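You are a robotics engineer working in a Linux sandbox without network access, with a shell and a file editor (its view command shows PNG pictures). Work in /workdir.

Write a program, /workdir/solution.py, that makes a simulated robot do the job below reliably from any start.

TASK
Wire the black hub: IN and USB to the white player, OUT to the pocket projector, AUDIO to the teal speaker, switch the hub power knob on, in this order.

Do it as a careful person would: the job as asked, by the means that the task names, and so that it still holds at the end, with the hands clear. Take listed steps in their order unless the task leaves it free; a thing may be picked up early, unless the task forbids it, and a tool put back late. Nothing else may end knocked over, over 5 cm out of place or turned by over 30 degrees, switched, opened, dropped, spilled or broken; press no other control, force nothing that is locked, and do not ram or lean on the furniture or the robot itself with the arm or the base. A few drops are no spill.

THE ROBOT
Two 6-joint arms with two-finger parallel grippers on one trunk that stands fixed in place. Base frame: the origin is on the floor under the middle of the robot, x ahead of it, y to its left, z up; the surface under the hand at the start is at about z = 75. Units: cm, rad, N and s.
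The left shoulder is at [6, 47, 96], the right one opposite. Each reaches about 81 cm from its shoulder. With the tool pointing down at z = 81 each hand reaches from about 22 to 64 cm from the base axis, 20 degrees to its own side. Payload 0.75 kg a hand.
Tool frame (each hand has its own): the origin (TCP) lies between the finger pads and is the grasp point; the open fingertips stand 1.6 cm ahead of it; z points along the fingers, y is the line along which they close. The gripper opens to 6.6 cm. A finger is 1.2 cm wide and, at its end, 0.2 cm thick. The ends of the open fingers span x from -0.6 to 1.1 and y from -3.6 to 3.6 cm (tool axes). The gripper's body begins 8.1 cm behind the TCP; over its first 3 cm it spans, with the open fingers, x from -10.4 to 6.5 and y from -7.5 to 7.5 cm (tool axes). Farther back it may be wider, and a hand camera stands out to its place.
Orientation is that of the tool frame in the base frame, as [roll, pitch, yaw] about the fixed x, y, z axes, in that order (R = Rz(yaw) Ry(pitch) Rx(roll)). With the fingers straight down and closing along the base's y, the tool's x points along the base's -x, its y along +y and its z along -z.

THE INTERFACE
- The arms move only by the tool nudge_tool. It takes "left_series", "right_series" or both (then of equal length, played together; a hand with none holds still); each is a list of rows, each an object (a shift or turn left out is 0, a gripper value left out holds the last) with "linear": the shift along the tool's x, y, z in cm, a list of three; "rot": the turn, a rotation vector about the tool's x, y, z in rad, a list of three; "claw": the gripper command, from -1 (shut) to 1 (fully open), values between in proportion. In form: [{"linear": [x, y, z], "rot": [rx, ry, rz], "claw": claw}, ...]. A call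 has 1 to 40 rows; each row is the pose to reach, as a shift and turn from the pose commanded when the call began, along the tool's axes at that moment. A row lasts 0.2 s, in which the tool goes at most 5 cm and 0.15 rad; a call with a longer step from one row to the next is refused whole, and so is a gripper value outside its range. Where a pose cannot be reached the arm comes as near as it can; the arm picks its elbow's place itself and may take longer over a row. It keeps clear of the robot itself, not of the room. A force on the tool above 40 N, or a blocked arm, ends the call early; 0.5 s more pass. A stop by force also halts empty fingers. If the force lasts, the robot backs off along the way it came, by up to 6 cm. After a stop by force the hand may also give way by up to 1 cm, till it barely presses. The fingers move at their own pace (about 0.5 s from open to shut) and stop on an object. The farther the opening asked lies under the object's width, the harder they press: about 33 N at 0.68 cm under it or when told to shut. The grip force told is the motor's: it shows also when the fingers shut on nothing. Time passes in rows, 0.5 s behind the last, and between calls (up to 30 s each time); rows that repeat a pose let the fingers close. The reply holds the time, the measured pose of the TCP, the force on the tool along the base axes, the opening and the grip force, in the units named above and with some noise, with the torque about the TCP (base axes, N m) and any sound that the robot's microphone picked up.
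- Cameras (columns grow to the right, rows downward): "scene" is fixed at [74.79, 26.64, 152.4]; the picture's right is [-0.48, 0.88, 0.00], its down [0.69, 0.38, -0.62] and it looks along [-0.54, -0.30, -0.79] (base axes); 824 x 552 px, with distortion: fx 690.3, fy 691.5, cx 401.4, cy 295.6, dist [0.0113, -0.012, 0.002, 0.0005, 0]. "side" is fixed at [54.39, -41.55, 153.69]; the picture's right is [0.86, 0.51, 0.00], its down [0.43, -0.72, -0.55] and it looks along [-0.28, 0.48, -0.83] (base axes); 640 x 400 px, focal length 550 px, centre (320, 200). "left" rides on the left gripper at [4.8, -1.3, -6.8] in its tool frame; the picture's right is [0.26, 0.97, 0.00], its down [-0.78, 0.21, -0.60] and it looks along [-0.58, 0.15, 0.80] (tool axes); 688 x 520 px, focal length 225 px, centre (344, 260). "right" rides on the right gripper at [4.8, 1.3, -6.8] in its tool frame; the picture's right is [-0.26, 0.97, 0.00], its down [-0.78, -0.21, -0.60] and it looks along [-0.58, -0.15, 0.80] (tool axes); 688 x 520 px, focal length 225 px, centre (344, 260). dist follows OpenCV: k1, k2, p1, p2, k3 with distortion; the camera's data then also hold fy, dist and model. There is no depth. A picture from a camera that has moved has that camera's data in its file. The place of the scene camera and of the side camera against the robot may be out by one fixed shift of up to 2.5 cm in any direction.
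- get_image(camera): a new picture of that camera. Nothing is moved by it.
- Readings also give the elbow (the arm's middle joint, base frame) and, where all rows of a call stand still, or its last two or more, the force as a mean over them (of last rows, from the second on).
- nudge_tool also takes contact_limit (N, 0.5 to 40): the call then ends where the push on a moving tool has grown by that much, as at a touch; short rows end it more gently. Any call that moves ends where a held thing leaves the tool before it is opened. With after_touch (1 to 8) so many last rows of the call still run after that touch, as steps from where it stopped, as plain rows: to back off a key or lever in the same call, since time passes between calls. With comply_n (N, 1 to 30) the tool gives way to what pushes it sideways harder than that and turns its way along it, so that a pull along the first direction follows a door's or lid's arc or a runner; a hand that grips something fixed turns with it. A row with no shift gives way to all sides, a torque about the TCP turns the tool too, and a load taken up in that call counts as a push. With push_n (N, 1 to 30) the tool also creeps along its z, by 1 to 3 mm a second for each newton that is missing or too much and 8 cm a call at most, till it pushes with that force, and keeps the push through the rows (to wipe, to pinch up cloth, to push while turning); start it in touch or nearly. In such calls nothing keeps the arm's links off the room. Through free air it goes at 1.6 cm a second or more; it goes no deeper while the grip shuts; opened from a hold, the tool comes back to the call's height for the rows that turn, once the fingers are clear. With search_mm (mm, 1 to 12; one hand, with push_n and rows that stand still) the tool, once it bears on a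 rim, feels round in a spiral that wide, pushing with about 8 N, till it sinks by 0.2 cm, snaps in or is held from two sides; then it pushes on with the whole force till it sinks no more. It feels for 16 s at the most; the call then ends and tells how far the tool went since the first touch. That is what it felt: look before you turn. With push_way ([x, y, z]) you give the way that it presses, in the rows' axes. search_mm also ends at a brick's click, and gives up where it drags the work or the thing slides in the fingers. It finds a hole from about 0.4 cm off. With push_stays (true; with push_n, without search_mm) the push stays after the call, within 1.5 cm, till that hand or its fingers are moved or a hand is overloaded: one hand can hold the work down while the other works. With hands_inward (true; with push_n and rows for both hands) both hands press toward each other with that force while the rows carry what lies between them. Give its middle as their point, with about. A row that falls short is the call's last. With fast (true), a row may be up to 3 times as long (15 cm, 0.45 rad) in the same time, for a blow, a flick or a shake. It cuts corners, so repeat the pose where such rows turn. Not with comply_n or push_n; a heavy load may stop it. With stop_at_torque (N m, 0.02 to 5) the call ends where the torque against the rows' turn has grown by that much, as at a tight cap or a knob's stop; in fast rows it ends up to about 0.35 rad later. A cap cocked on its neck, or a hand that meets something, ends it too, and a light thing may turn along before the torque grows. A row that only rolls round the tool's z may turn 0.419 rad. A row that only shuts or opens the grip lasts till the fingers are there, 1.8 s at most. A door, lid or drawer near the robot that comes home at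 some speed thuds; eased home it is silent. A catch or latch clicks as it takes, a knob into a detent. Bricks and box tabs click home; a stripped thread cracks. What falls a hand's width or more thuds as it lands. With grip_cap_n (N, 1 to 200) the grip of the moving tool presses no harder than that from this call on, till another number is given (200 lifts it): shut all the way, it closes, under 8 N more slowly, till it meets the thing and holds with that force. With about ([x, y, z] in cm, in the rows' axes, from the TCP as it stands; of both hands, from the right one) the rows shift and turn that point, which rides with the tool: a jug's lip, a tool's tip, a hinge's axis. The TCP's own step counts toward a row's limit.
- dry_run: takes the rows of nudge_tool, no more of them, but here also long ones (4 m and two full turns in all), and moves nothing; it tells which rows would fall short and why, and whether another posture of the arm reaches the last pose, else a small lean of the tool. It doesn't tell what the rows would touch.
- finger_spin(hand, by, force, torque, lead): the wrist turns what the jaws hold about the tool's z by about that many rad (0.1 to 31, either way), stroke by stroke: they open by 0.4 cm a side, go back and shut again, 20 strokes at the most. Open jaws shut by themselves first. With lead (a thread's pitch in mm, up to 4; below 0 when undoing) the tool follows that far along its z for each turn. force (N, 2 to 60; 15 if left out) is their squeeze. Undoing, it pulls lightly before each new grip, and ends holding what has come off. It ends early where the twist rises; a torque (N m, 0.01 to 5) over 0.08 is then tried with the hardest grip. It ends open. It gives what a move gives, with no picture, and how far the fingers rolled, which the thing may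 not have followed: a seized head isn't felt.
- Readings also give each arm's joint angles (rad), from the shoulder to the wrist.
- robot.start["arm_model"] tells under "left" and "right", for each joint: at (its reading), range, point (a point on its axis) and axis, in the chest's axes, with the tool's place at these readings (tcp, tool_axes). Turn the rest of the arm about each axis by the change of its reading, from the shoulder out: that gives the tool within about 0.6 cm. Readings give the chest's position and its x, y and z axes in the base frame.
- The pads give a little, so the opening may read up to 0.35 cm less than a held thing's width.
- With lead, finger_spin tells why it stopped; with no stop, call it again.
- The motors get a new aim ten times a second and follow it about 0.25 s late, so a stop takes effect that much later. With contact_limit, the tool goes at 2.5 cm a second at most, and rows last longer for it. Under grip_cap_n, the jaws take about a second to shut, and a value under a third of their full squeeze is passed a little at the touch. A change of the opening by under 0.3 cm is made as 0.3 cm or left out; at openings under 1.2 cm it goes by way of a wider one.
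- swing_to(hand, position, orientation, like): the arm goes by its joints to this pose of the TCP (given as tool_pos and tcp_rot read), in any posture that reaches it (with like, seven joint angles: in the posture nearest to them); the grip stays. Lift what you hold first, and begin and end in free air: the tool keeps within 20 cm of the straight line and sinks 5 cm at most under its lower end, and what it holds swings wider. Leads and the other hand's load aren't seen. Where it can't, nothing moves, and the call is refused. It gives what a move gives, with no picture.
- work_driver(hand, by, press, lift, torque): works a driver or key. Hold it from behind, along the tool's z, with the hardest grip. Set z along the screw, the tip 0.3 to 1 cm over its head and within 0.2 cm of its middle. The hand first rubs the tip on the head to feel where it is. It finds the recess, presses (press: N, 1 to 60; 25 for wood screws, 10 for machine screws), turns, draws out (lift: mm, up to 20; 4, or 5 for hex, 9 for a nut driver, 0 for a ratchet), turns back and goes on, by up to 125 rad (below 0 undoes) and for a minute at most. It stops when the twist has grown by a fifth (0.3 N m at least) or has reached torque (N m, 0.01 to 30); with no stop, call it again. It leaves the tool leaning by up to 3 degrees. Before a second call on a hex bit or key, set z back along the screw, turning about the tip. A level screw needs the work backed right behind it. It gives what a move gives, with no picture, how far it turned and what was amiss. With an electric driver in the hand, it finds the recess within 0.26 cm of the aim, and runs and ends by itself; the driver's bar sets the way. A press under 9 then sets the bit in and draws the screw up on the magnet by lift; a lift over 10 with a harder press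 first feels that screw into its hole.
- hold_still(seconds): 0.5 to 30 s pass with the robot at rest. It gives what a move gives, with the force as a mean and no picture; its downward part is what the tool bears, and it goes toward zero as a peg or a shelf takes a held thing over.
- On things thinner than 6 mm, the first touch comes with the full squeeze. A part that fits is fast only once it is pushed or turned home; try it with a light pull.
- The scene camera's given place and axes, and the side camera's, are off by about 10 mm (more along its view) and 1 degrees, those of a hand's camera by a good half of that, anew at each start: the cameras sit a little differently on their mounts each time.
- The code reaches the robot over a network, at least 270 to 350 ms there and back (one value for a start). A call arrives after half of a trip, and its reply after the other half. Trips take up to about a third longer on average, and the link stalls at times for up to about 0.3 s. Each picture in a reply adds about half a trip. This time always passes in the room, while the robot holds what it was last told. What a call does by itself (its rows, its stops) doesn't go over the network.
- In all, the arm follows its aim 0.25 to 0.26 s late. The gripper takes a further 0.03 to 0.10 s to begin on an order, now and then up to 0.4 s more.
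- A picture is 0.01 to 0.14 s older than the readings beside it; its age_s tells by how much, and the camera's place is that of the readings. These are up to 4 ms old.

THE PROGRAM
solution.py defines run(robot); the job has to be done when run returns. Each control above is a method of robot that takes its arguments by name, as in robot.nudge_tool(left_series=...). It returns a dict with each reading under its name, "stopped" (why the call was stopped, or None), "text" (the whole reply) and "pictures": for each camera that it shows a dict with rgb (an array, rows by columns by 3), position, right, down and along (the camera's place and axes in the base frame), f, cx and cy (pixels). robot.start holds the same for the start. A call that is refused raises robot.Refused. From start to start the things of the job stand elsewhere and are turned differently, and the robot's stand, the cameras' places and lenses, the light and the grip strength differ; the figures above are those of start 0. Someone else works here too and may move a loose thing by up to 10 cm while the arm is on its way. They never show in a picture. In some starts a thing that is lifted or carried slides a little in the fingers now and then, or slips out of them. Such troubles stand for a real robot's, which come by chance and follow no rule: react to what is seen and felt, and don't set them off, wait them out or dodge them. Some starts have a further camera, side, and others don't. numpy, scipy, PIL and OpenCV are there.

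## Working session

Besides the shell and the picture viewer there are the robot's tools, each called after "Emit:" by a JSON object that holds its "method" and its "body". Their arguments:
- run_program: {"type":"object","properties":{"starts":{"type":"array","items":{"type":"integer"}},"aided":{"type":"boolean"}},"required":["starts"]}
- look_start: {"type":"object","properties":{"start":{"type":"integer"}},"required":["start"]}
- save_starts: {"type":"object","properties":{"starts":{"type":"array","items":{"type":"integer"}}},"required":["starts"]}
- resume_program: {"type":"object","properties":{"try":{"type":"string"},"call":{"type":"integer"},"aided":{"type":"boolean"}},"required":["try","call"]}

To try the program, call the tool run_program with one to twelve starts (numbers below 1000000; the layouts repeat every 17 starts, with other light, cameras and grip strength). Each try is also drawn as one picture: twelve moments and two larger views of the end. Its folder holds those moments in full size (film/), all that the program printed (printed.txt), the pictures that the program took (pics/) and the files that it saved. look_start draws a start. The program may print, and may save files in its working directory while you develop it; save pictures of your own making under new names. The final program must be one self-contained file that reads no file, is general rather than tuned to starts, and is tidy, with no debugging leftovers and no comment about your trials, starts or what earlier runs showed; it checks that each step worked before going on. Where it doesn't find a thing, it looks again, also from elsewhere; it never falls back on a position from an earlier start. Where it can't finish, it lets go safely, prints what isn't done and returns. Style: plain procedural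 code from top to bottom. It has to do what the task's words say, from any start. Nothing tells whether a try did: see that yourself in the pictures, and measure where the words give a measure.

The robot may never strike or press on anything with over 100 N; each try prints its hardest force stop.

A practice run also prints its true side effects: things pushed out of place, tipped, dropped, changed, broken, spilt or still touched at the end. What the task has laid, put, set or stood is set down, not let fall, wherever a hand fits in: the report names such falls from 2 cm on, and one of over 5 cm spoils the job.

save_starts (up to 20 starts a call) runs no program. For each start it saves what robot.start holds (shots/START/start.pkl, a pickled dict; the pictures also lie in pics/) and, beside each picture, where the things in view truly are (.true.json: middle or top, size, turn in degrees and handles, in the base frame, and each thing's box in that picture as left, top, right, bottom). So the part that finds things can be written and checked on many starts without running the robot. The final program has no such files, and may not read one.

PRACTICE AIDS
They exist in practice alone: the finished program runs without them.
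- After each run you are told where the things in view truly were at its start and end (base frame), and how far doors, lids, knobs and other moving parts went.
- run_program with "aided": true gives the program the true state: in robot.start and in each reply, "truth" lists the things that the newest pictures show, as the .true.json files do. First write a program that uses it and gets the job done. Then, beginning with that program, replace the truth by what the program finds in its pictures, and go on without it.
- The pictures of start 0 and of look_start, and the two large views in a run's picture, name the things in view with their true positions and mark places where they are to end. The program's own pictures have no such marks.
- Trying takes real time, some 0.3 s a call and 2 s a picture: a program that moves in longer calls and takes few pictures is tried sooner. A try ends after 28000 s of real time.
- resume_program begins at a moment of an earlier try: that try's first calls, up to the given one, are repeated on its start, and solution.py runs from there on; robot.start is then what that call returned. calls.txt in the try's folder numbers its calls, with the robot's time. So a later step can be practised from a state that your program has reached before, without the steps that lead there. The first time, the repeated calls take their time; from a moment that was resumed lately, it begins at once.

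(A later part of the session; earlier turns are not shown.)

```bash
cd /workdir; cat src/e_plugs.py src/dev.py src/x8.py; cat t29.py
```

```text
# ---------------------------------------------------------------- finding plugs

# A plug's own frame: the origin is the middle of its body's front face, x runs along the nose.
# One that gets no nearer to its socket than rim has missed the opening; one that is home lies at x = sunk.
VIDEO_PLUG = SimpleNamespace(width=2.0, height=1.2, nose=0.9, rim=0.72, sunk=0.0, flat=True)
USB_PLUG = SimpleNamespace(width=1.7, height=1.1, nose=0.9, rim=0.72, sunk=0.0, flat=True)
AUDIO_PLUG = SimpleNamespace(width=1.2, height=1.2, nose=1.4, rim=0.85, sunk=0.06, flat=False)
LEADS = {"red": VIDEO_PLUG, "white": USB_PLUG, "blue": VIDEO_PLUG, "green": AUDIO_PLUG}
BODY = 3.4
# The mounting board, the row of devices and the knob, as lowest and highest corners.
FIXTURES = np.array([[(-1.1, -35.6, 0), (9, 25.6, 1.6)], [(0, -25, 0), (7.5, 24.6, 6.2)],
                     [(0, -34.6, 0), (7.5, -25, 6.8)], [(3.9, -1.2, 0), (6.4, 1.2, 7.8)]])
CELL = 0.15
GRID = np.stack(np.meshgrid(np.arange(-32, 6, CELL), np.arange(-46, 52, CELL), [0], indexing="ij"), -1)[:, :, 0]
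# How far a fit may shift a plug along its own axes (cm) and turn it about them (rad).
LYING = (0.5, 0.5, 0.03, 0.015, 0.015, 0.2)
ANYHOW = (0.7, 0.7, 0.7, 0.4, 0.4, 0.3)
SWELL = 0.5


def socket_at(name):
    return np.array([0, SOCKETS[name][1], SOCKET_Z])


def seated_box(name):
    return socket_at(name) - (4.4, 1.0, 0.6), socket_at(name) + (0, 1.0, 0.6)


def heading_of(R):
    return float(np.arctan2(R[1, 0], R[0, 0]))


def middle_of(plug):
    return plug.p - plug.R[:, 0] * BODY / 2


def clearest(plugs):
    return max(plugs, key=lambda plug: plug.support)


def box_corners(low, high):
    return np.array([(x, y, z) for x in (low[0], high[0]) for y in (low[1], high[1]) for z in (low[2], high[2])])


def rings(*sections):
    angles = np.linspace(0, 2 * np.pi, 32, endpoint=False)
    return np.array([(x, radius * np.cos(a), radius * np.sin(a)) for x, radius in sections for a in angles])


def plug_shape(colour):
    """Convex point sets: the body, the strain relief and the start of the cord."""
    lead, edge, bloom = LEADS[colour], 0.21, 0.01
    if lead.flat:
        half = np.array([0, lead.width, lead.height]) / 2 - edge + bloom
        ball = rings(*[(edge * np.cos(a), edge * np.sin(a)) for a in np.linspace(0, np.pi, 7)])[::2]
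        body = (box_corners(-half - BODY * X, half)[:, None] + ball).reshape(-1, 3)
    else:
        radius = lead.width / 2 + bloom
        body = rings((0, radius - 0.07), (-0.07, radius), (0.07 - BODY, radius), (-BODY, radius - 0.07))
    return body, rings((-BODY, 0.443), (-BODY - 1, 0.31)), rings((-BODY - 1, 0.25), (-BODY - 1.8, 0.4))


def colour_map(view, colour):
    """How much each pixel has the lead's colour, from 0 to 1."""
    r, g, b = view.shades.transpose(2, 0, 1)
    if colour == "red":
        level = (np.minimum(r - 4 * g + 3 * b, 0.8 * (r - np.maximum(g, b))) / (r + 25) - 0.08) / 0.22
    elif colour == "blue":
        level = (b - np.maximum(r, g)) / (b + 25) / 0.25
    elif colour == "green":
        level = (g - np.maximum(r, b)) / (g + 25) / 0.3
    else:
        low, high = np.minimum(np.minimum(r, g), b), np.maximum(np.maximum(r, g), b)
        level = np.minimum((low - 35) / 40, (low / (high + 1) - 0.42) / 0.25)
    return np.clip(level, 0, 1)


def loose_map(view, colour):
    """The colour map without the table's sheen, the devices and the plugs that are in."""
    level = colour_map(view, colour)
    if colour == "white":
        low, size = view.shades.min(2), int(3.2 * view.f / max(view.p[2] - 1, 5))
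        sheen = cv2.morphologyEx(low, cv2.MORPH_OPEN, np.ones((size, size), np.uint8))
        level = np.clip(np.minimum((low - np.maximum(sheen + 12, 45)) / np.clip(140 - 0.6 * sheen, 25, 60),
                                   (low / (view.shades.max(2) + 1) - 0.58) / 0.2), 0, 1)
    for box in list(FIXTURES[1:]) + [seated_box(name) for name in S.done]:
        corners = box_corners(*box)
        corners = np.linspace(corners, corners[np.arange(8) ^ 2], 12).reshape(-1, 3)
        corners = corners[(corners - view.p) @ view.R[:, 2] > 1]
        if len(corners) > 2:
            cv2.fillConvexPoly(level, cv2.convexHull(np.int32(project(view, corners))), 0)
    return level


def sample(image, pixels, outside=0.0):
    pixels = np.float32(pixels)
    return cv2.remap(image, pixels[..., 0], pixels[..., 1], cv2.INTER_LINEAR, borderValue=outside)


def clutter(views, points):
    """The share of these points at which all the pictures show some lead."""
    for view in views:
        if view.leads is None:
            view.leads = np.max([loose_map(view, colour) for colour in LEADS], 0)
    return float(np.min([sample(view.leads, project(view, points[None])) for view in views], 0).mean())


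def plug_outline(view, colour, p, R):
    """Points of the plug that lie on its outline in the picture, and the outward normals there."""
    parts = [part @ R.T + p for part in S.shapes[colour]]
    parts = [part[cv2.convexHull(np.float32(project(view, part)), returnPoints=False).ravel()] for part in parts]
    hulls = [project(view, part) for part in parts]
    sides = [np.roll(hull, -1, 0) - hull for hull in hulls]
    lengths = [np.linalg.norm(side, axis=1) + 1e-9 for side in sides]
    normals = [side[:, ::-1] * (1, -1) / length[:, None] for side, length in zip(sides, lengths)]
    outline = []
    for k in (0, 1):
        ends = np.cumsum(lengths[k])
        along = np.linspace(0, ends[-1], int(np.clip(ends[-1] / 1.5, 8, 140)), endpoint=False)
        i = np.searchsorted(ends, along)
        share = ((ends[i] - along) / lengths[k][i])[:, None]
        points = parts[k][i] * share + np.roll(parts[k], -1, 0)[i] * (1 - share)
        pixels = project(view, points)[:, None]
        outside = np.min([((pixels - hulls[j]) * normals[j]).sum(2).max(1) for j in (1 - k, 2)], 0)
        outline.append(np.hstack([points, normals[k][i]])[outside > 1])
    return np.hsplit(np.vstack(outline), [3])


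def edge_offsets(view, coloured, pixels, normals, reach):
    """How far out along each normal the plug ends, and how clear that edge is."""
    steps = np.arange(-reach - 1.5, reach + 1.6, 0.5)
    spots, steps = pixels[:, None] + steps[:, None] * normals[:, None], steps[3:-3]
    own, shade = sample(coloured, spots, 0.5), sample(view.shades, spots)
    jump = np.linalg.norm(shade[:, 2:-4] - shade[:, 4:-2], axis=2) / np.sqrt(shade[:, 3:-3].mean(2) + 15)
    strength = 0.7 * (own[:, :-6] - own[:, 6:]) + 0.6 * np.tanh(jump / 2) * np.minimum(2 * own[:, :-6], 1)
    best = np.argmax(strength * (1 - 0.4 * (steps / reach) ** 2), 1)
    peak = (jump ** 4 + 1e-6) * (np.abs(steps - steps[best, None]) < 1.1)
    offsets = peak @ steps / peak.sum(1)
    edges = pixels + offsets[:, None] * normals
    inside = ((edges > 3) & (edges < np.array(coloured.shape[::-1]) - 4)).all(1)
    return offsets, np.clip(3 * strength[np.arange(len(best)), best] - 0.9, 0, 1) * inside


def fit_plug(views, colour, p, R, doubt, reach, pivot=BODY / 2):
    """The plug's pose near (p, R) that fits its outline in the pictures, and the share that fits."""
    for view in views:
        if colour not in view.maps:
            view.maps[colour] = colour_map(view, colour)
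    # Fitted: the shift, the turn, and by how many pixels light and shade swell the outline.
    middle, change = p - R[:, 0] * pivot, np.zeros(7)
    trust = np.diag(np.r_[doubt, SWELL] ** -2.0)
    plug = SimpleNamespace(p=p, R=R, support=0.0)
    for near in (reach, reach, reach, 0.7 * reach, 0.5 * reach, 0.3 * reach, 0, 0, 0):
        near, rows = max(2, round(near)), []
        for view in views:
            if (middle_of(plug) - view.p) @ view.R[:, 2] < 4.5:
                return SimpleNamespace(p=p, R=R, support=0.0)
            points, normals = plug_outline(view, colour, plug.p, plug.R)
            pixels = project(view, points) + change[6] * normals
            rates = -np.einsum("ni,nij->nj", normals, pixel_jacobian(view, points)[..., :3])
            rows.append(np.column_stack([*edge_offsets(view, view.maps[colour], pixels, normals, near), rates @ R,
                                         np.cross(points - middle - R @ change[:3], rates) @ R, np.ones(len(rates))]))
        rows = np.vstack(rows)
        miss, clear, rates, step = rows[:, 0], rows[:, 1], rows[:, 2:], np.zeros(7)
        for spread in (0.6 * near, 0.4 * near, 0.25 * near):
            weight = clear / (1 + ((miss - rates @ step) / spread) ** 2) ** 2 / (0.5 * near) ** 2
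            step = np.linalg.solve(rates.T * weight @ rates + trust, rates.T * weight @ miss - trust @ change)
        change += step
        plug.R = R @ turn(change[3:6])
        plug.p = middle + R @ change[:3] + plug.R[:, 0] * pivot
        plug.support = float(np.mean(clear * (np.abs(miss - rates @ step) < 0.9)))
    return plug


def fit_with_cord(views, colour, middle, R, doubt, reach):
    """A fit whose support also counts the cord, which tells the plug's rear from its nose."""
    plug, cord = fit_plug(views, colour, middle + R[:, 0] * BODY / 2, R, doubt, reach), []
    for view in views:
        line = project(view, plug.p - np.outer(BODY + np.linspace(1.4, 2.6, 6), plug.R[:, 0]))
        way, radius = line[-1] - line[0], 0.22 * view.f / norm(plug.p - view.p)
        normals = np.repeat([(1, -1), (-1, 1)], 6, 0) * way[::-1] / (norm(way) + 1e-6)
        pixels = np.tile(line, (2, 1)) + radius * normals
        cord.append(edge_offsets(view, view.maps[colour], pixels, normals, min(round(radius) + 1, 8))[1])
    plug.support *= 0.65 + 0.35 * np.mean(cord)
    plug.on_table = doubt is LYING
    return plug


def plug_stencils(colour, heading):
    """Top view weights for the body's footprint, and for the cord behind and the gap ahead."""
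    lead, span = LEADS[colour], np.arange(-30, 31) * CELL
    along = span[:, None] * np.cos(heading) + span * np.sin(heading)
    across = np.abs(span * np.cos(heading) - span[:, None] * np.sin(heading))
    half, beside = lead.width / 2, np.abs(along) < BODY / 2 - 0.2
    nose = lead.nose if colour == "white" else 0
    areas = (beside & (across < half - 0.2), beside & (across > half + 0.15) & (across < half + 0.6),
             (along < -BODY / 2 - 0.2) & (along > -BODY / 2 - 0.7) & (across > 0.6) & (across < half + 0.3),
             (along < -BODY / 2 - 0.2) & (along > -BODY / 2 - 2.2) & (across < 0.2),
             (along > BODY / 2 + nose + 0.5) & (along < BODY / 2 + nose + 1.6) & (across < 0.4))
    body, flanks, shoulders, cord, ahead = (np.float32(area / area.sum()) for area in areas)
    return 0.75 * body - 0.8 * flanks - 0.15 * shoulders, 0.25 * cord - 0.25 * ahead


def plug_near(views, colour, middle, heading):
    """The plug that the first picture shows about here: flat on the table, else propped up or on its side."""
    lead, reach = LEADS[colour], np.clip(0.4 * views[0].f / norm(middle - views[0].p), 4, 7)
    frames = [turn((heading + flip) * Z) for flip in (0, np.pi)]
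    lying = clearest(fit_with_cord(views, colour, middle - R[:, 0] * back, R, LYING, reach)
                     for R in frames for back in (0, 0.55))
    if lying.support > 0.8 or len(views) == 1:
        return lying
    ray = middle - views[0].p
    middles = middle + np.arange(0, 5, 0.2)[:, None] * ray / ray[2]
    footprint = np.array([(x, y * lead.width, 0) for x in np.linspace(-1.6, 1.6, 9) for y in (-0.45, -0.2, 0.2, 0.45)])
    cover = sample(views[1].maps[colour], project(views[1], middles[:, None] + footprint @ frames[0].T)).mean(1)
    middle = middles[cover > cover.max() - 0.04].mean(0)
    frames = [R @ turn(pitch * Y) @ turn(roll * X) for R in frames for pitch in (0, 0.45, -0.45)
              for roll in ((0, 1, -1) if lead.flat else (0,))]
    propped = clearest(fit_with_cord(views, colour, middle, R, ANYHOW, reach + 2) for R in frames)
    return propped if propped.support > lying.support + 0.1 and middle_of(propped)[2] > 0.4 else lying


def find_plugs(views, colour):
    """Loose plugs of this colour in the pictures, the clearest first."""
    lead, coloured = LEADS[colour], loose_map(views[0], colour)
    inset = 0.2 if lead.flat else 0.4
    low, middle, high = (sample(coloured, project(views[0], GRID + z * Z)) for z in (inset, 0.5, lead.height - inset))
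    headings = np.radians(np.arange(0, 360, 10))
    scores = np.array([cv2.filter2D(np.minimum(low, high), -1, body) + cv2.filter2D(middle, -1, ends)
                       for body, ends in (plug_stencils(colour, heading) for heading in headings)])
    best, plugs = scores.max(0), []
    for _ in range(4):
        i, j = np.unravel_index(best.argmax(), best.shape)
        if best[i, j] < 0.33:
            break
        plugs.append(plug_near(views, colour, GRID[i, j] + lead.height / 2 * Z, headings[scores[:, i, j].argmax()]))
        cv2.circle(best, (int(j), int(i)), int(1.6 / CELL), 0, -1)
    plugs.sort(key=lambda plug: -plug.support)
    return [plug for k, plug in enumerate(plugs) if all(apart(plug, better) for better in plugs[:k])]


def apart(plug, other):
    offset = other.R.T @ (middle_of(plug) - other.p)
    return np.hypot(offset[1], offset[2]) > 0.9 or not -BODY - 2.5 < offset[0] < 1.5

# ---- development only
import pickle, traceback, time
DEV = SimpleNamespace(lines=[], views=[], calls=[], n=0, truth=None, t=0)
def fmt(a):
    if isinstance(a, (np.ndarray, list, tuple)):
        try: return '[' + ' '.join(('%.2f' % v).rstrip('0').rstrip('.') for v in np.ravel(a)) + ']'
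        except Exception: return str(a)
    if isinstance(a, (float, np.floating)): return '%.2f' % a
    return str(a)
def note(*a):
    DEV.lines.append('%d %.0fs ' % (DEV.n, DEV.t) + ' '.join(fmt(x) for x in a))
def keep(view):
    d = {k: v for k, v in vars(view).items() if k not in ('shades', 'maps', 'leads', 'true')}
    d.update(n=DEV.n, tool=tool_pose(view.hand), truth=DEV.truth, fit=S.fit.copy(), tag=getattr(DEV, 'tag', ''),
             true=None if view.true is None else (view.true.p, view.true.R))
    DEV.views.append(d)
class Spy:
    def __init__(s, robot): s.r = robot; s.start = robot.start; s.Refused = robot.Refused; DEV.truth = robot.start.get('truth')
    def __getattr__(s, name):
        def call(**kw):
            r = getattr(s.r, name)(**kw)
            DEV.n += 1; DEV.t = r.get('time_s', DEV.t)
            if r.get('truth'): DEV.truth = r['truth']
            DEV.calls.append((name, kw, {k: v for k, v in r.items() if k != 'pictures'}))
            if r.get('stopped'): note('STOPPED', r['stopped'])
            for l in r['text'].split('\n'):
                if not l.startswith(('left_', 'right_', 'chest', 'time_s', 'taken', 'left joints', 'right joints')): note('TEXT', l)
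            return r
        return call
_run = run
def run(robot):
    t = time.process_time()
    if RESUME:
        g = globals(); _connect = connect; skip = []
        def _begin(r):
            restore(r, RESUME); S.labels = make_labels(); S.shapes = {c: plug_shape(c) for c in LEADS}; skip.extend(S.done)
        _use = use; todo = [2]
        def __use(h):
            if todo[0] > 0: todo[0] -= 1
            else: _use(h)
        g.update(begin=_begin, survey=lambda h: None, use=__use, connect=lambda c, s: skip.remove(s) if s in skip else _connect(c, s))
    try: _run(Spy(robot))
    except Exception:
        note(traceback.format_exc()); print(traceback.format_exc()[-600:])
    finally:
        open('notes.txt', 'w').write('\n'.join(DEV.lines) + '\n')
        pickle.dump(dict(views=DEV.views, calls=DEV.calls, start={k: v for k, v in robot.start.items() if k != 'pictures'},
                         arm={h: vars(a) for h, a in S.arm.items()}, fit=S.fit), open('dev.pkl', 'wb'))
        print('cpu %.0f' % (time.process_time() - t), ' ' * getattr(DEV, 'pad', 0))

def mark(name, **extra):
    state = {k: v for k, v in vars(S).items() if k not in ('robot', 'reply', 'overview', 'labels', 'shapes')}
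    if S.hold: return
    pickle.dump((state, extra, DEV.n), open('mark_%s_%d.pkl' % (name, DEV.n), 'wb'))
    note('MARK', name)
def restore(robot, path):
    state, extra, DEV.n = pickle.load(open(path, 'rb'))
    vars(S).update(state); S.robot = robot; S.reply = robot.start
    if UPTO:
        import os
        calls = pickle.load(open(os.path.dirname(path) + '/dev.pkl', 'rb'))['calls']
        for name, kw, r in calls[DEV.n:UPTO]:
            for h in HANDS:
                if h + '_series' in kw:
                    (p, R), row = S.arm[h].command, kw[h + '_series'][-1]
                    S.arm[h].command = p + R @ row['linear'], R @ turn(row['rot'])
            if name == 'nudge_tool': take_readings(r)
        DEV.n = UPTO
    for a in S.arm.values():
        if not hasattr(a, 'limits'):
            a.limits = a.range.T + [[0.04], [-0.04]]; a.limits[:, 3], a.limits[0, 4] = (-2, 2), 0.2
    return SimpleNamespace(**extra)

def truth_note(colour, plug):
    if not DEV.truth: return
    if not hasattr(S, 'knob'): S.knob = [u for u in S.robot.start['truth'] if 'knob' in u['name']][0]['centre']
    c = plug.p + plug.R[:, 0] * (LEADS[colour].nose - 4.4) / 2
    ts = [(np.array(t['centre']) - [S.knob[0] - 5.0, S.knob[1], 75], t) for t in DEV.truth if t['name'].startswith(colour) and t['name'].endswith('plug')]
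    if ts:
        t = min(ts, key=lambda t: norm(t[0] - c))
        DEV.lines[-1] += ' || est-true ' + fmt(c - t[0]) + ' yaw %d tilt %s' % (t[1]['yaw'] + 90, t[1].get('tilt'))
def brief(plug):
    return '(%s rpy %s %.2f%s)' % (fmt(plug.p), fmt(np.degrees(Rotation.from_matrix(plug.R).as_euler('xyz')).round()), plug.support, '' if getattr(plug, 'on_table', True) else ' RAISED')
RESUME = UPTO = None

def switch_on(): pass
WIRING = WIRING[:4]
import sys,re
from ds import *
from solution import *
from scipy.spatial.transform import Rotation
S.shapes={c:plug_shape(c) for c in LEADS}; S.done=[]
for d in sorted(glob.glob('runs/01[2579]_start*')+glob.glob('runs/02[4-7]_start*')):
    try: L=open(d+'/notes.txt').read().split('\n')
    except: continue
    vs=None;k=0
    for i,l in enumerate(L):
        m=re.search(r'^(\d+) .*PLAN (\w+) .*\(\[(\S+) (\S+) (\S+)\] rpy \[(\S+) (\S+) (\S+)\] (\S+) RAISED',l)
        if not m: continue
        k+=1
        if k>4: break
        vs=vs or views(d,True); n=int(m[1]); col=m[2]
        p=np.array([float(m[j]) for j in (3,4,5)]); R=Rotation.from_euler('xyz',[float(m[j]) for j in (6,7,8)],degrees=True).as_matrix()
        near=[v for v in vs if v.tag=='near' and n<v.n<n+6]
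        if not near: continue
        v=load(near[0]); close=[load(u) for u in vs if u.tag=='close' and u.n<=n][-2:]
        a=fit_plug([v],col,p,R,(0.35,0.35,0.12,0.1,0.08,0.12),8)
        R0=turn(heading_of(R)*Z); p0=np.r_[p[:2],LEADS[col].height/2]
        b=fit_plug([v],col,p0,R0,(0.35, 0.35, 0.04, 0.02, 0.025, 0.12),8)
        c=fit_plug(close,col,p0,R0,LYING,3)
        tz=[t[1][2] for t in v.plugs if t[0]==col and norm(t[1]-middle_of(a))<2]
        print(d[5:],n,col,'z %.2f rp %s %s'%(p[2],m[6],m[7]),m[9],'near raised %.2f flat %.2f'%(a.support,b.support),'| close flat %.2f'%c.support,'true z',np.round(tz,2), 'FLAT' if b.support>a.support-0.03 else '')
```

```bash
cd /workdir; cat src/c_board.py src/d_survey.py
```

```text
# ---------------------------------------------------------------- the board's lettering

def arc(x, y, rx, ry, first, last):
    return [(x + rx * np.cos(a), y + ry * np.sin(a)) for a in np.radians(np.linspace(first, last, 13))]


# Bold letters, 100 units high: advance and pen strokes.
GLYPHS = {
    "A": (105, [[(11, -9), (50, 98), (55, 98), (94, -9)], [(28, 33), (77, 33)]]),
    "B": (105, [[(20, -9), (20, 109)], [(20, 92)] + arc(60, 72, 22, 20, 90, -90) + [(20, 52)],
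                arc(62, 30, 26, 22, 90, -90) + [(20, 8)]]),
    "D": (105, [[(20, -9), (20, 109)], [(20, 92)] + arc(50, 50, 38, 42, 90, -90) + [(20, 8)]]),
    "E": (97, [[(20, -9), (20, 109)], [(20, 92), (80, 92)], [(20, 51), (76, 51)], [(20, 8), (83, 8)]]),
    "F": (89, [[(20, -9), (20, 109)], [(20, 92), (76, 92)], [(20, 48), (74, 48)]]),
    "I": (40, [[(20, -9), (20, 109)]]),
    "N": (105, [[(19, -9), (19, 109)], [(86, -9), (86, 109)], [(22, 100), (83, 0)]]),
    "O": (113, [arc(56.5, 50, 40, 43, 0, 180) + arc(56.5, 50, 40, 43, 180, 360)]),
    "S": (97, [arc(48, 73, 30, 20, 15, 250) + arc(49, 28, 32, 21, 70, -168)]),
    "T": (89, [[(10, 92), (79, 92)], [(44.5, 92), (44.5, -9)]]),
    "U": (105, [[(19, 109)] + arc(52.5, 39, 33.5, 32, 180, 360) + [(86, 109)]]),
    "V": (97, [[(9, 109), (46, 3), (51, 3), (88, 109)]]),
}
MARGIN = 45


def make_label(word, middle, down, height, ink):
    """A printed word: its bitmap, the boxes round its letters and where its pixels lie."""
    width = sum(GLYPHS[letter][0] for letter in word) + 2 * MARGIN
    bitmap, x, letters = np.zeros((100 + 2 * MARGIN, width), np.uint8), MARGIN, []
    for letter in word:
        advance, strokes = GLYPHS[letter]
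        for stroke in strokes:
            line = [((x + u - 0.5) * 8, (MARGIN + 99.5 - v) * 8) for u, v in stroke]
            cv2.polylines(bitmap, [np.int32(line)], False, 255, 17, cv2.LINE_AA, 3)
        if letter != "I":
            letters.append((x - 12, x + advance + 12))
        x += advance
    bitmap[:MARGIN - 1] = bitmap[MARGIN + 101:] = 0
    axes = np.array([-Y, down]) * height / 100
    return SimpleNamespace(
        bitmap=cv2.GaussianBlur(np.float32(bitmap) * ink, (0, 0), 2), letters=letters,
        word=[(MARGIN - 20, width - MARGIN + 20)], axes=axes, facing=np.cross(down, -Y),
        corner=np.array(middle) - (np.array(bitmap.shape[::-1]) - 1) / 2 @ axes)


def make_labels():
    labels = [make_label("OFF", (6.665, 3.057, 6.2), -X, 0.923, 1),
              make_label("ON", (6.675, -2.716, 6.2), -X, 0.94, 1)]
    for word, y, height, ink, top in SOCKETS.values():
        labels.append(make_label(word, (0, y + 0.007, SOCKET_Z - 2), -Z, height, ink))
        narrow = 0.977 if word in ("USB", "OUT") else 1
        labels.append(make_label(word, (0.86, y + 0.01, top), -X, height * narrow, ink))
    return labels


def project(camera, points):
    local = (np.asarray(points, float) - camera.p) @ camera.R
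    return local[..., :2] / np.maximum(local[..., 2:], 1e-3) * camera.f + camera.centre


def shifted(camera, change):
    return SimpleNamespace(**{**vars(camera), "p": camera.p + change[:3], "R": turn(change[3:]) @ camera.R})


def best_match(grey, template, mask, corner, reach):
    """Score and sub-pixel shift of the masked template near its expected corner."""
    size, count = np.array(template.shape[::-1]), float(mask.sum())
    low, high = np.maximum(corner - reach, 0), np.minimum(corner + size + reach, grey.shape[::-1])
    if count < 45 or (high - low < size + 3).any():
        return 0, None
    window = grey[low[1]:high[1], low[0]:high[0]]
    window = window - window.mean()
    template = (template - (template * mask).sum() / count) * mask
    total = cv2.matchTemplate(window, mask, cv2.TM_CCORR)
    spread = cv2.matchTemplate(window * window, mask, cv2.TM_CCORR) - total ** 2 / count
    score = cv2.matchTemplate(window, template / (norm(template) + 1e-9), cv2.TM_CCORR)
    score /= np.sqrt(np.maximum(spread, 0) + 4 * count)
    _, best, _, (i, j) = cv2.minMaxLoc(score)
    if not (0 < i < score.shape[1] - 1 and 0 < j < score.shape[0] - 1):
        return 0, None
    z = score[j - 1:j + 2, i - 1:i + 2].astype(float)
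    slope = np.array([z[1, 2] - z[1, 0], z[2, 1] - z[0, 1]]) / 2
    twist = (z[2, 2] + z[0, 0] - z[0, 2] - z[2, 0]) / 4
    bend = np.array([[z[1, 2] + z[1, 0] - 2 * z[1, 1], twist], [twist, z[2, 1] + z[0, 1] - 2 * z[1, 1]]])
    if np.linalg.det(bend) < 1e-5:
        return 0, None
    return best, low - corner + [i, j] + np.clip(-np.linalg.solve(bend, slope), -1, 1)


def match_lettering(grey, camera, reach, whole_words, least):
    """Pairs of a point on the board and the pixel where its word or letter is seen, best first."""
    found = []
    for label in S.labels:
        rows, columns = label.bitmap.shape
        outline = np.float32([(0, 0), (columns - 1, 0), (columns - 1, rows - 1), (0, rows - 1)])
        points = label.corner + outline @ label.axes
        sight, pixels = camera.p - points.mean(0), project(camera, points)
        low, high = np.floor(pixels.min(0)).astype(int) - 3, np.ceil(pixels.max(0)).astype(int) + 4
        if (sight @ label.facing < 0.15 * norm(sight) or (high - low).max() > 400
                or ((points - camera.p) @ camera.R[:, 2]).min() < 2
                or (high < 0).any() or (low > grey.shape[::-1]).any()):
            continue
        warp = cv2.getPerspectiveTransform(outline, np.float32((pixels - low) * 3 + 1))
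        drawn = cv2.warpPerspective(label.bitmap, warp, tuple((high - low) * 3))
        drawn = cv2.GaussianBlur(drawn, (0, 0), 2.2)[1::3, 1::3]
        for left, right in label.word if whole_words else label.letters:
            top, bottom = MARGIN - 25, MARGIN + 125
            box = label.corner + np.array([(left, top), (right, top), (right, bottom), (left, bottom)]) @ label.axes
            quad = project(camera, box)
            a, b = np.floor(quad.min(0)).astype(int), np.ceil(quad.max(0)).astype(int) + 1
            template = drawn[a[1] - low[1]:b[1] - low[1], a[0] - low[0]:b[0] - low[0]]
            mask = cv2.fillConvexPoly(np.zeros(template.shape, np.float32), np.int32((quad - a) * 8), 1, 8, 3)
            score, shift = best_match(grey, template, mask, a, reach)
            if score > least:
                found.append((score, box.mean(0), project(camera, box.mean(0)) + shift))
    found.sort(key=lambda match: -match[0])
    return np.array([match[1] for match in found]), np.array([match[2] for match in found])


def pixel_jacobian(camera, points):
    """How the points' pixels change with the camera's shift and turn."""
    sight = points - camera.p
    local = sight @ camera.R
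    rates = np.zeros((len(points), 2, 3))
    rates[:, 0, 0] = rates[:, 1, 1] = camera.f / local[:, 2]
    rates[:, :, 2] = -camera.f * local[:, :2] / local[:, 2:] ** 2
    rates = rates @ camera.R.T
    return np.concatenate([-rates, np.cross(rates, sight[:, None])], 2)


def fit_camera(guess, trust, points, pixels, noise):
    """The camera pose that explains the matches, its information matrix and the pixel errors."""
    change = np.zeros(6)
    for k in range(10):
        camera = shifted(guess, change)
        miss, rates = pixels - project(camera, points), pixel_jacobian(camera, points)
        weight = 1 / (1 + (miss ** 2).sum(1) / (2 * noise * max(1, 2.0 ** (5 - k))) ** 2) / noise ** 2
        information = np.einsum("n,nij,nik->jk", weight, rates, rates)
        change += np.linalg.solve(information + trust, np.einsum("n,nij,ni->j", weight, rates, miss) - trust @ change)
    camera = shifted(guess, change)
    return camera, information, np.linalg.norm(pixels - project(camera, points), axis=1)


def register(rgb, guess, doubt):
    """True camera pose from the lettering, with its information matrix; None if too little shows."""
    grey = np.float32(rgb) @ np.float32([0.3, 0.5, 0.2])
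    trust = np.linalg.inv(doubt)
    spread = np.sqrt(np.diag(doubt))
    reach = int(np.clip(3 * guess.f * (spread[:3].max() / max(guess.p[2], 10) + spread[3:].max()), 5, 130))
    best = (5 if reach < 12 else 11, None, None)
    for point, pixel in list(zip(*match_lettering(grey, guess, reach, True, 0.55)))[:8]:
        camera = fit_camera(guess, trust, point[None], pixel[None], 1)[0]
        for near, words, least, noise in ((min(reach, 12), True, 0.6, 1.5), (4, True, 0.65, 0.7),
                                          (3, False, 0.75, 0.4), (2, False, 0.78, 0.2)):
            points, pixels = match_lettering(grey, camera, near, words, least)
            if not len(points):
                break
            camera, information, miss = fit_camera(guess, trust, points, pixels, noise)
        else:
            if (miss < 0.6).sum() > best[0]:
                best = (miss < 0.6).sum(), camera, information
        if best[1] is not None and (reach < 12 or best[0] > 24):
            break
    note("register", reach, best[0] if best[1] is not None else 0)
    return best[1:]


# ---------------------------------------------------------------- calibration

# Fitted: the board's place and turn; for each arm six joint offsets and its camera's shift and turn.
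ARM_DOUBT = [0.02, 0.012, 0.012, 0.07, 0.05, 0.05, 0.6, 0.6, 0.6, 0.01, 0.01, 0.01]
FIT_DOUBT = np.array([10, 10, 1.0, 0.08] + 2 * ARM_DOUBT)
PICTURE_NOISE = np.diag(np.array([0.025] * 3 + [0.0012] * 3) ** 2)


def camera_at(hand, q):
    """The hand camera's pose in the board frame, and how it depends on the fitted values."""
    arm = S.arm[hand]
    offsets, shift, spin = errors_of(hand)
    p, R, points, axes = forward(hand, q + offsets)
    eye = p + R @ (arm.eye + shift)
    rates, first = np.zeros((6, len(S.fit))), 4 + 12 * HANDS.index(hand)
    rates[:3, :3] = -np.eye(3)
    rates[:, 3] = -np.r_[np.cross(Z, eye - S.fit[:3]), Z]
    rates[:, first:first + 6] = jacobian(eye, points, axes)
    rates[:3, first + 6:first + 9] = rates[3:, first + 9:first + 12] = R
    return (*to_board(eye, R @ turn(spin) @ arm.eye_axes), np.kron(np.eye(2), turn(-S.fit[3] * Z)) @ rates)


def calibrate():
    """Fit the board's place and the arms' errors to all sightings of the lettering."""
    for _ in range(3):
        total, pull = np.diag(FIT_DOUBT ** -2.0), (S.guess - S.fit) / FIT_DOUBT ** 2
        for hand, q, camera, weight in S.sightings:
            p, R, rates = camera_at(hand, q)
            miss = np.r_[camera.p - p, turn_of(camera.R @ R.T)]
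            if len(S.sightings) > 8:
                weight = weight / max(1, np.sqrt(miss @ weight @ miss / 20))
            total += rates.T @ weight @ rates
            pull += rates.T @ weight @ miss
        S.doubt = np.linalg.inv(total)
        S.fit = S.fit + S.doubt @ pull


def look(hand):
    """Take a picture; any lettering in it improves the calibration."""
    picture = S.robot.get_image(camera=hand)["pictures"][hand]
    arm = S.arm[hand]
    R = picture_axes(picture) @ arm.eye_axes.T
    q = inverse(hand, picture["position"] - R @ arm.eye, R, arm.q)
    arm.q = arm.q if q is None else q
    p, R, rates = camera_at(hand, arm.q)
    view = SimpleNamespace(p=p, R=R, f=picture["f"], centre=np.array([picture["cx"], picture["cy"]]),
                           shades=cv2.GaussianBlur(np.float32(picture["rgb"]), (0, 0), 0.55), maps={}, leads=None,
                           hand=hand, q=arm.q, opening=arm.opening)
    seen, information = register(picture["rgb"], view, rates @ S.doubt @ rates.T + 16 * PICTURE_NOISE)
    view.true = seen
    if seen is not None:
        note("off", seen.p - p, np.degrees(turn_of(seen.R @ R.T)))
    if seen is not None:
        weight = information @ np.linalg.inv(np.eye(6) + PICTURE_NOISE @ information)
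        S.sightings.append((hand, arm.q, SimpleNamespace(p=seen.p, R=seen.R), weight))
        calibrate()
        view.p, view.R, _ = camera_at(hand, arm.q)
    keep(view)
    return view



# ---------------------------------------------------------------- survey

def look_at(hand, target, distance, R, opening=None):
    """A picture with the target in the open part of the view, short of the fingertips."""
    p = np.asarray(target, float) - R @ (S.arm[hand].eye + distance * np.array([-0.12, 0, 1]))
    move(hand, [within_reach(hand, p, R, REACH - 1)], opening=opening)
    return look(hand)


def park(hand):
    """Up and to the hand's own side, clear of the work and of the other arm."""
    p, R = tool_pose(hand)
    move(hand, [((p[0], p[1], max(p[2], 16)), R), to_board(np.array([24, 36 * SIDE[hand], 100.0]), tool_axes())])


def find_board(hand):
    """Look over the table from one place after another till the lettering shows."""
    for x, y in ((48, 6), (46, 18), (38, 6), (46, -4), (56, 14), (38, 26)):
        if not S.sightings:
            S.guess[:2] = S.fit[:2] = x, (y - 4) * SIDE[hand]
        look_at(hand, to_board(np.array([x, y * SIDE[hand], 80.0]), np.eye(3))[0], 28, tool_axes(0, 0.3), 2.0)
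        if any(sighting[0] == hand for sighting in S.sightings):
            return
    raise Trouble(f"the {hand} hand's camera does not find the hub")


def survey(hand):
    """Views of the lettering from varied postures calibrate this arm and its camera."""
    DEV.tag = 'survey'
    find_board(hand)
    side = SIDE[hand]
    for y, distance, heading, tilt, lean in ((9, 21, 0, 0.45, 0), (10, 18, -0.8, 0.3, 0), (7, 17, 0.7, 0.35, -0.1),
                                             (14, 18, 0, 0, -0.4), (16, 16, 0, 0.6, 0.3), (6, 15, -0.3, 0.55, 0),
                                             (19, 16, 0.1, 0.1, 0)):
        look_at(hand, (1, y * side, 5.5), distance, tool_axes(heading * side, tilt, lean * side))
    note('fit', hand, len(S.sightings), S.fit[:4], np.degrees(errors_of(hand)[0]), errors_of(hand)[1], np.degrees(errors_of(hand)[2]))
    if sum(sighting[0] == hand for sighting in S.sightings) < 4:
        raise Trouble(f"the {hand} hand's camera sees too little of the lettering")
```

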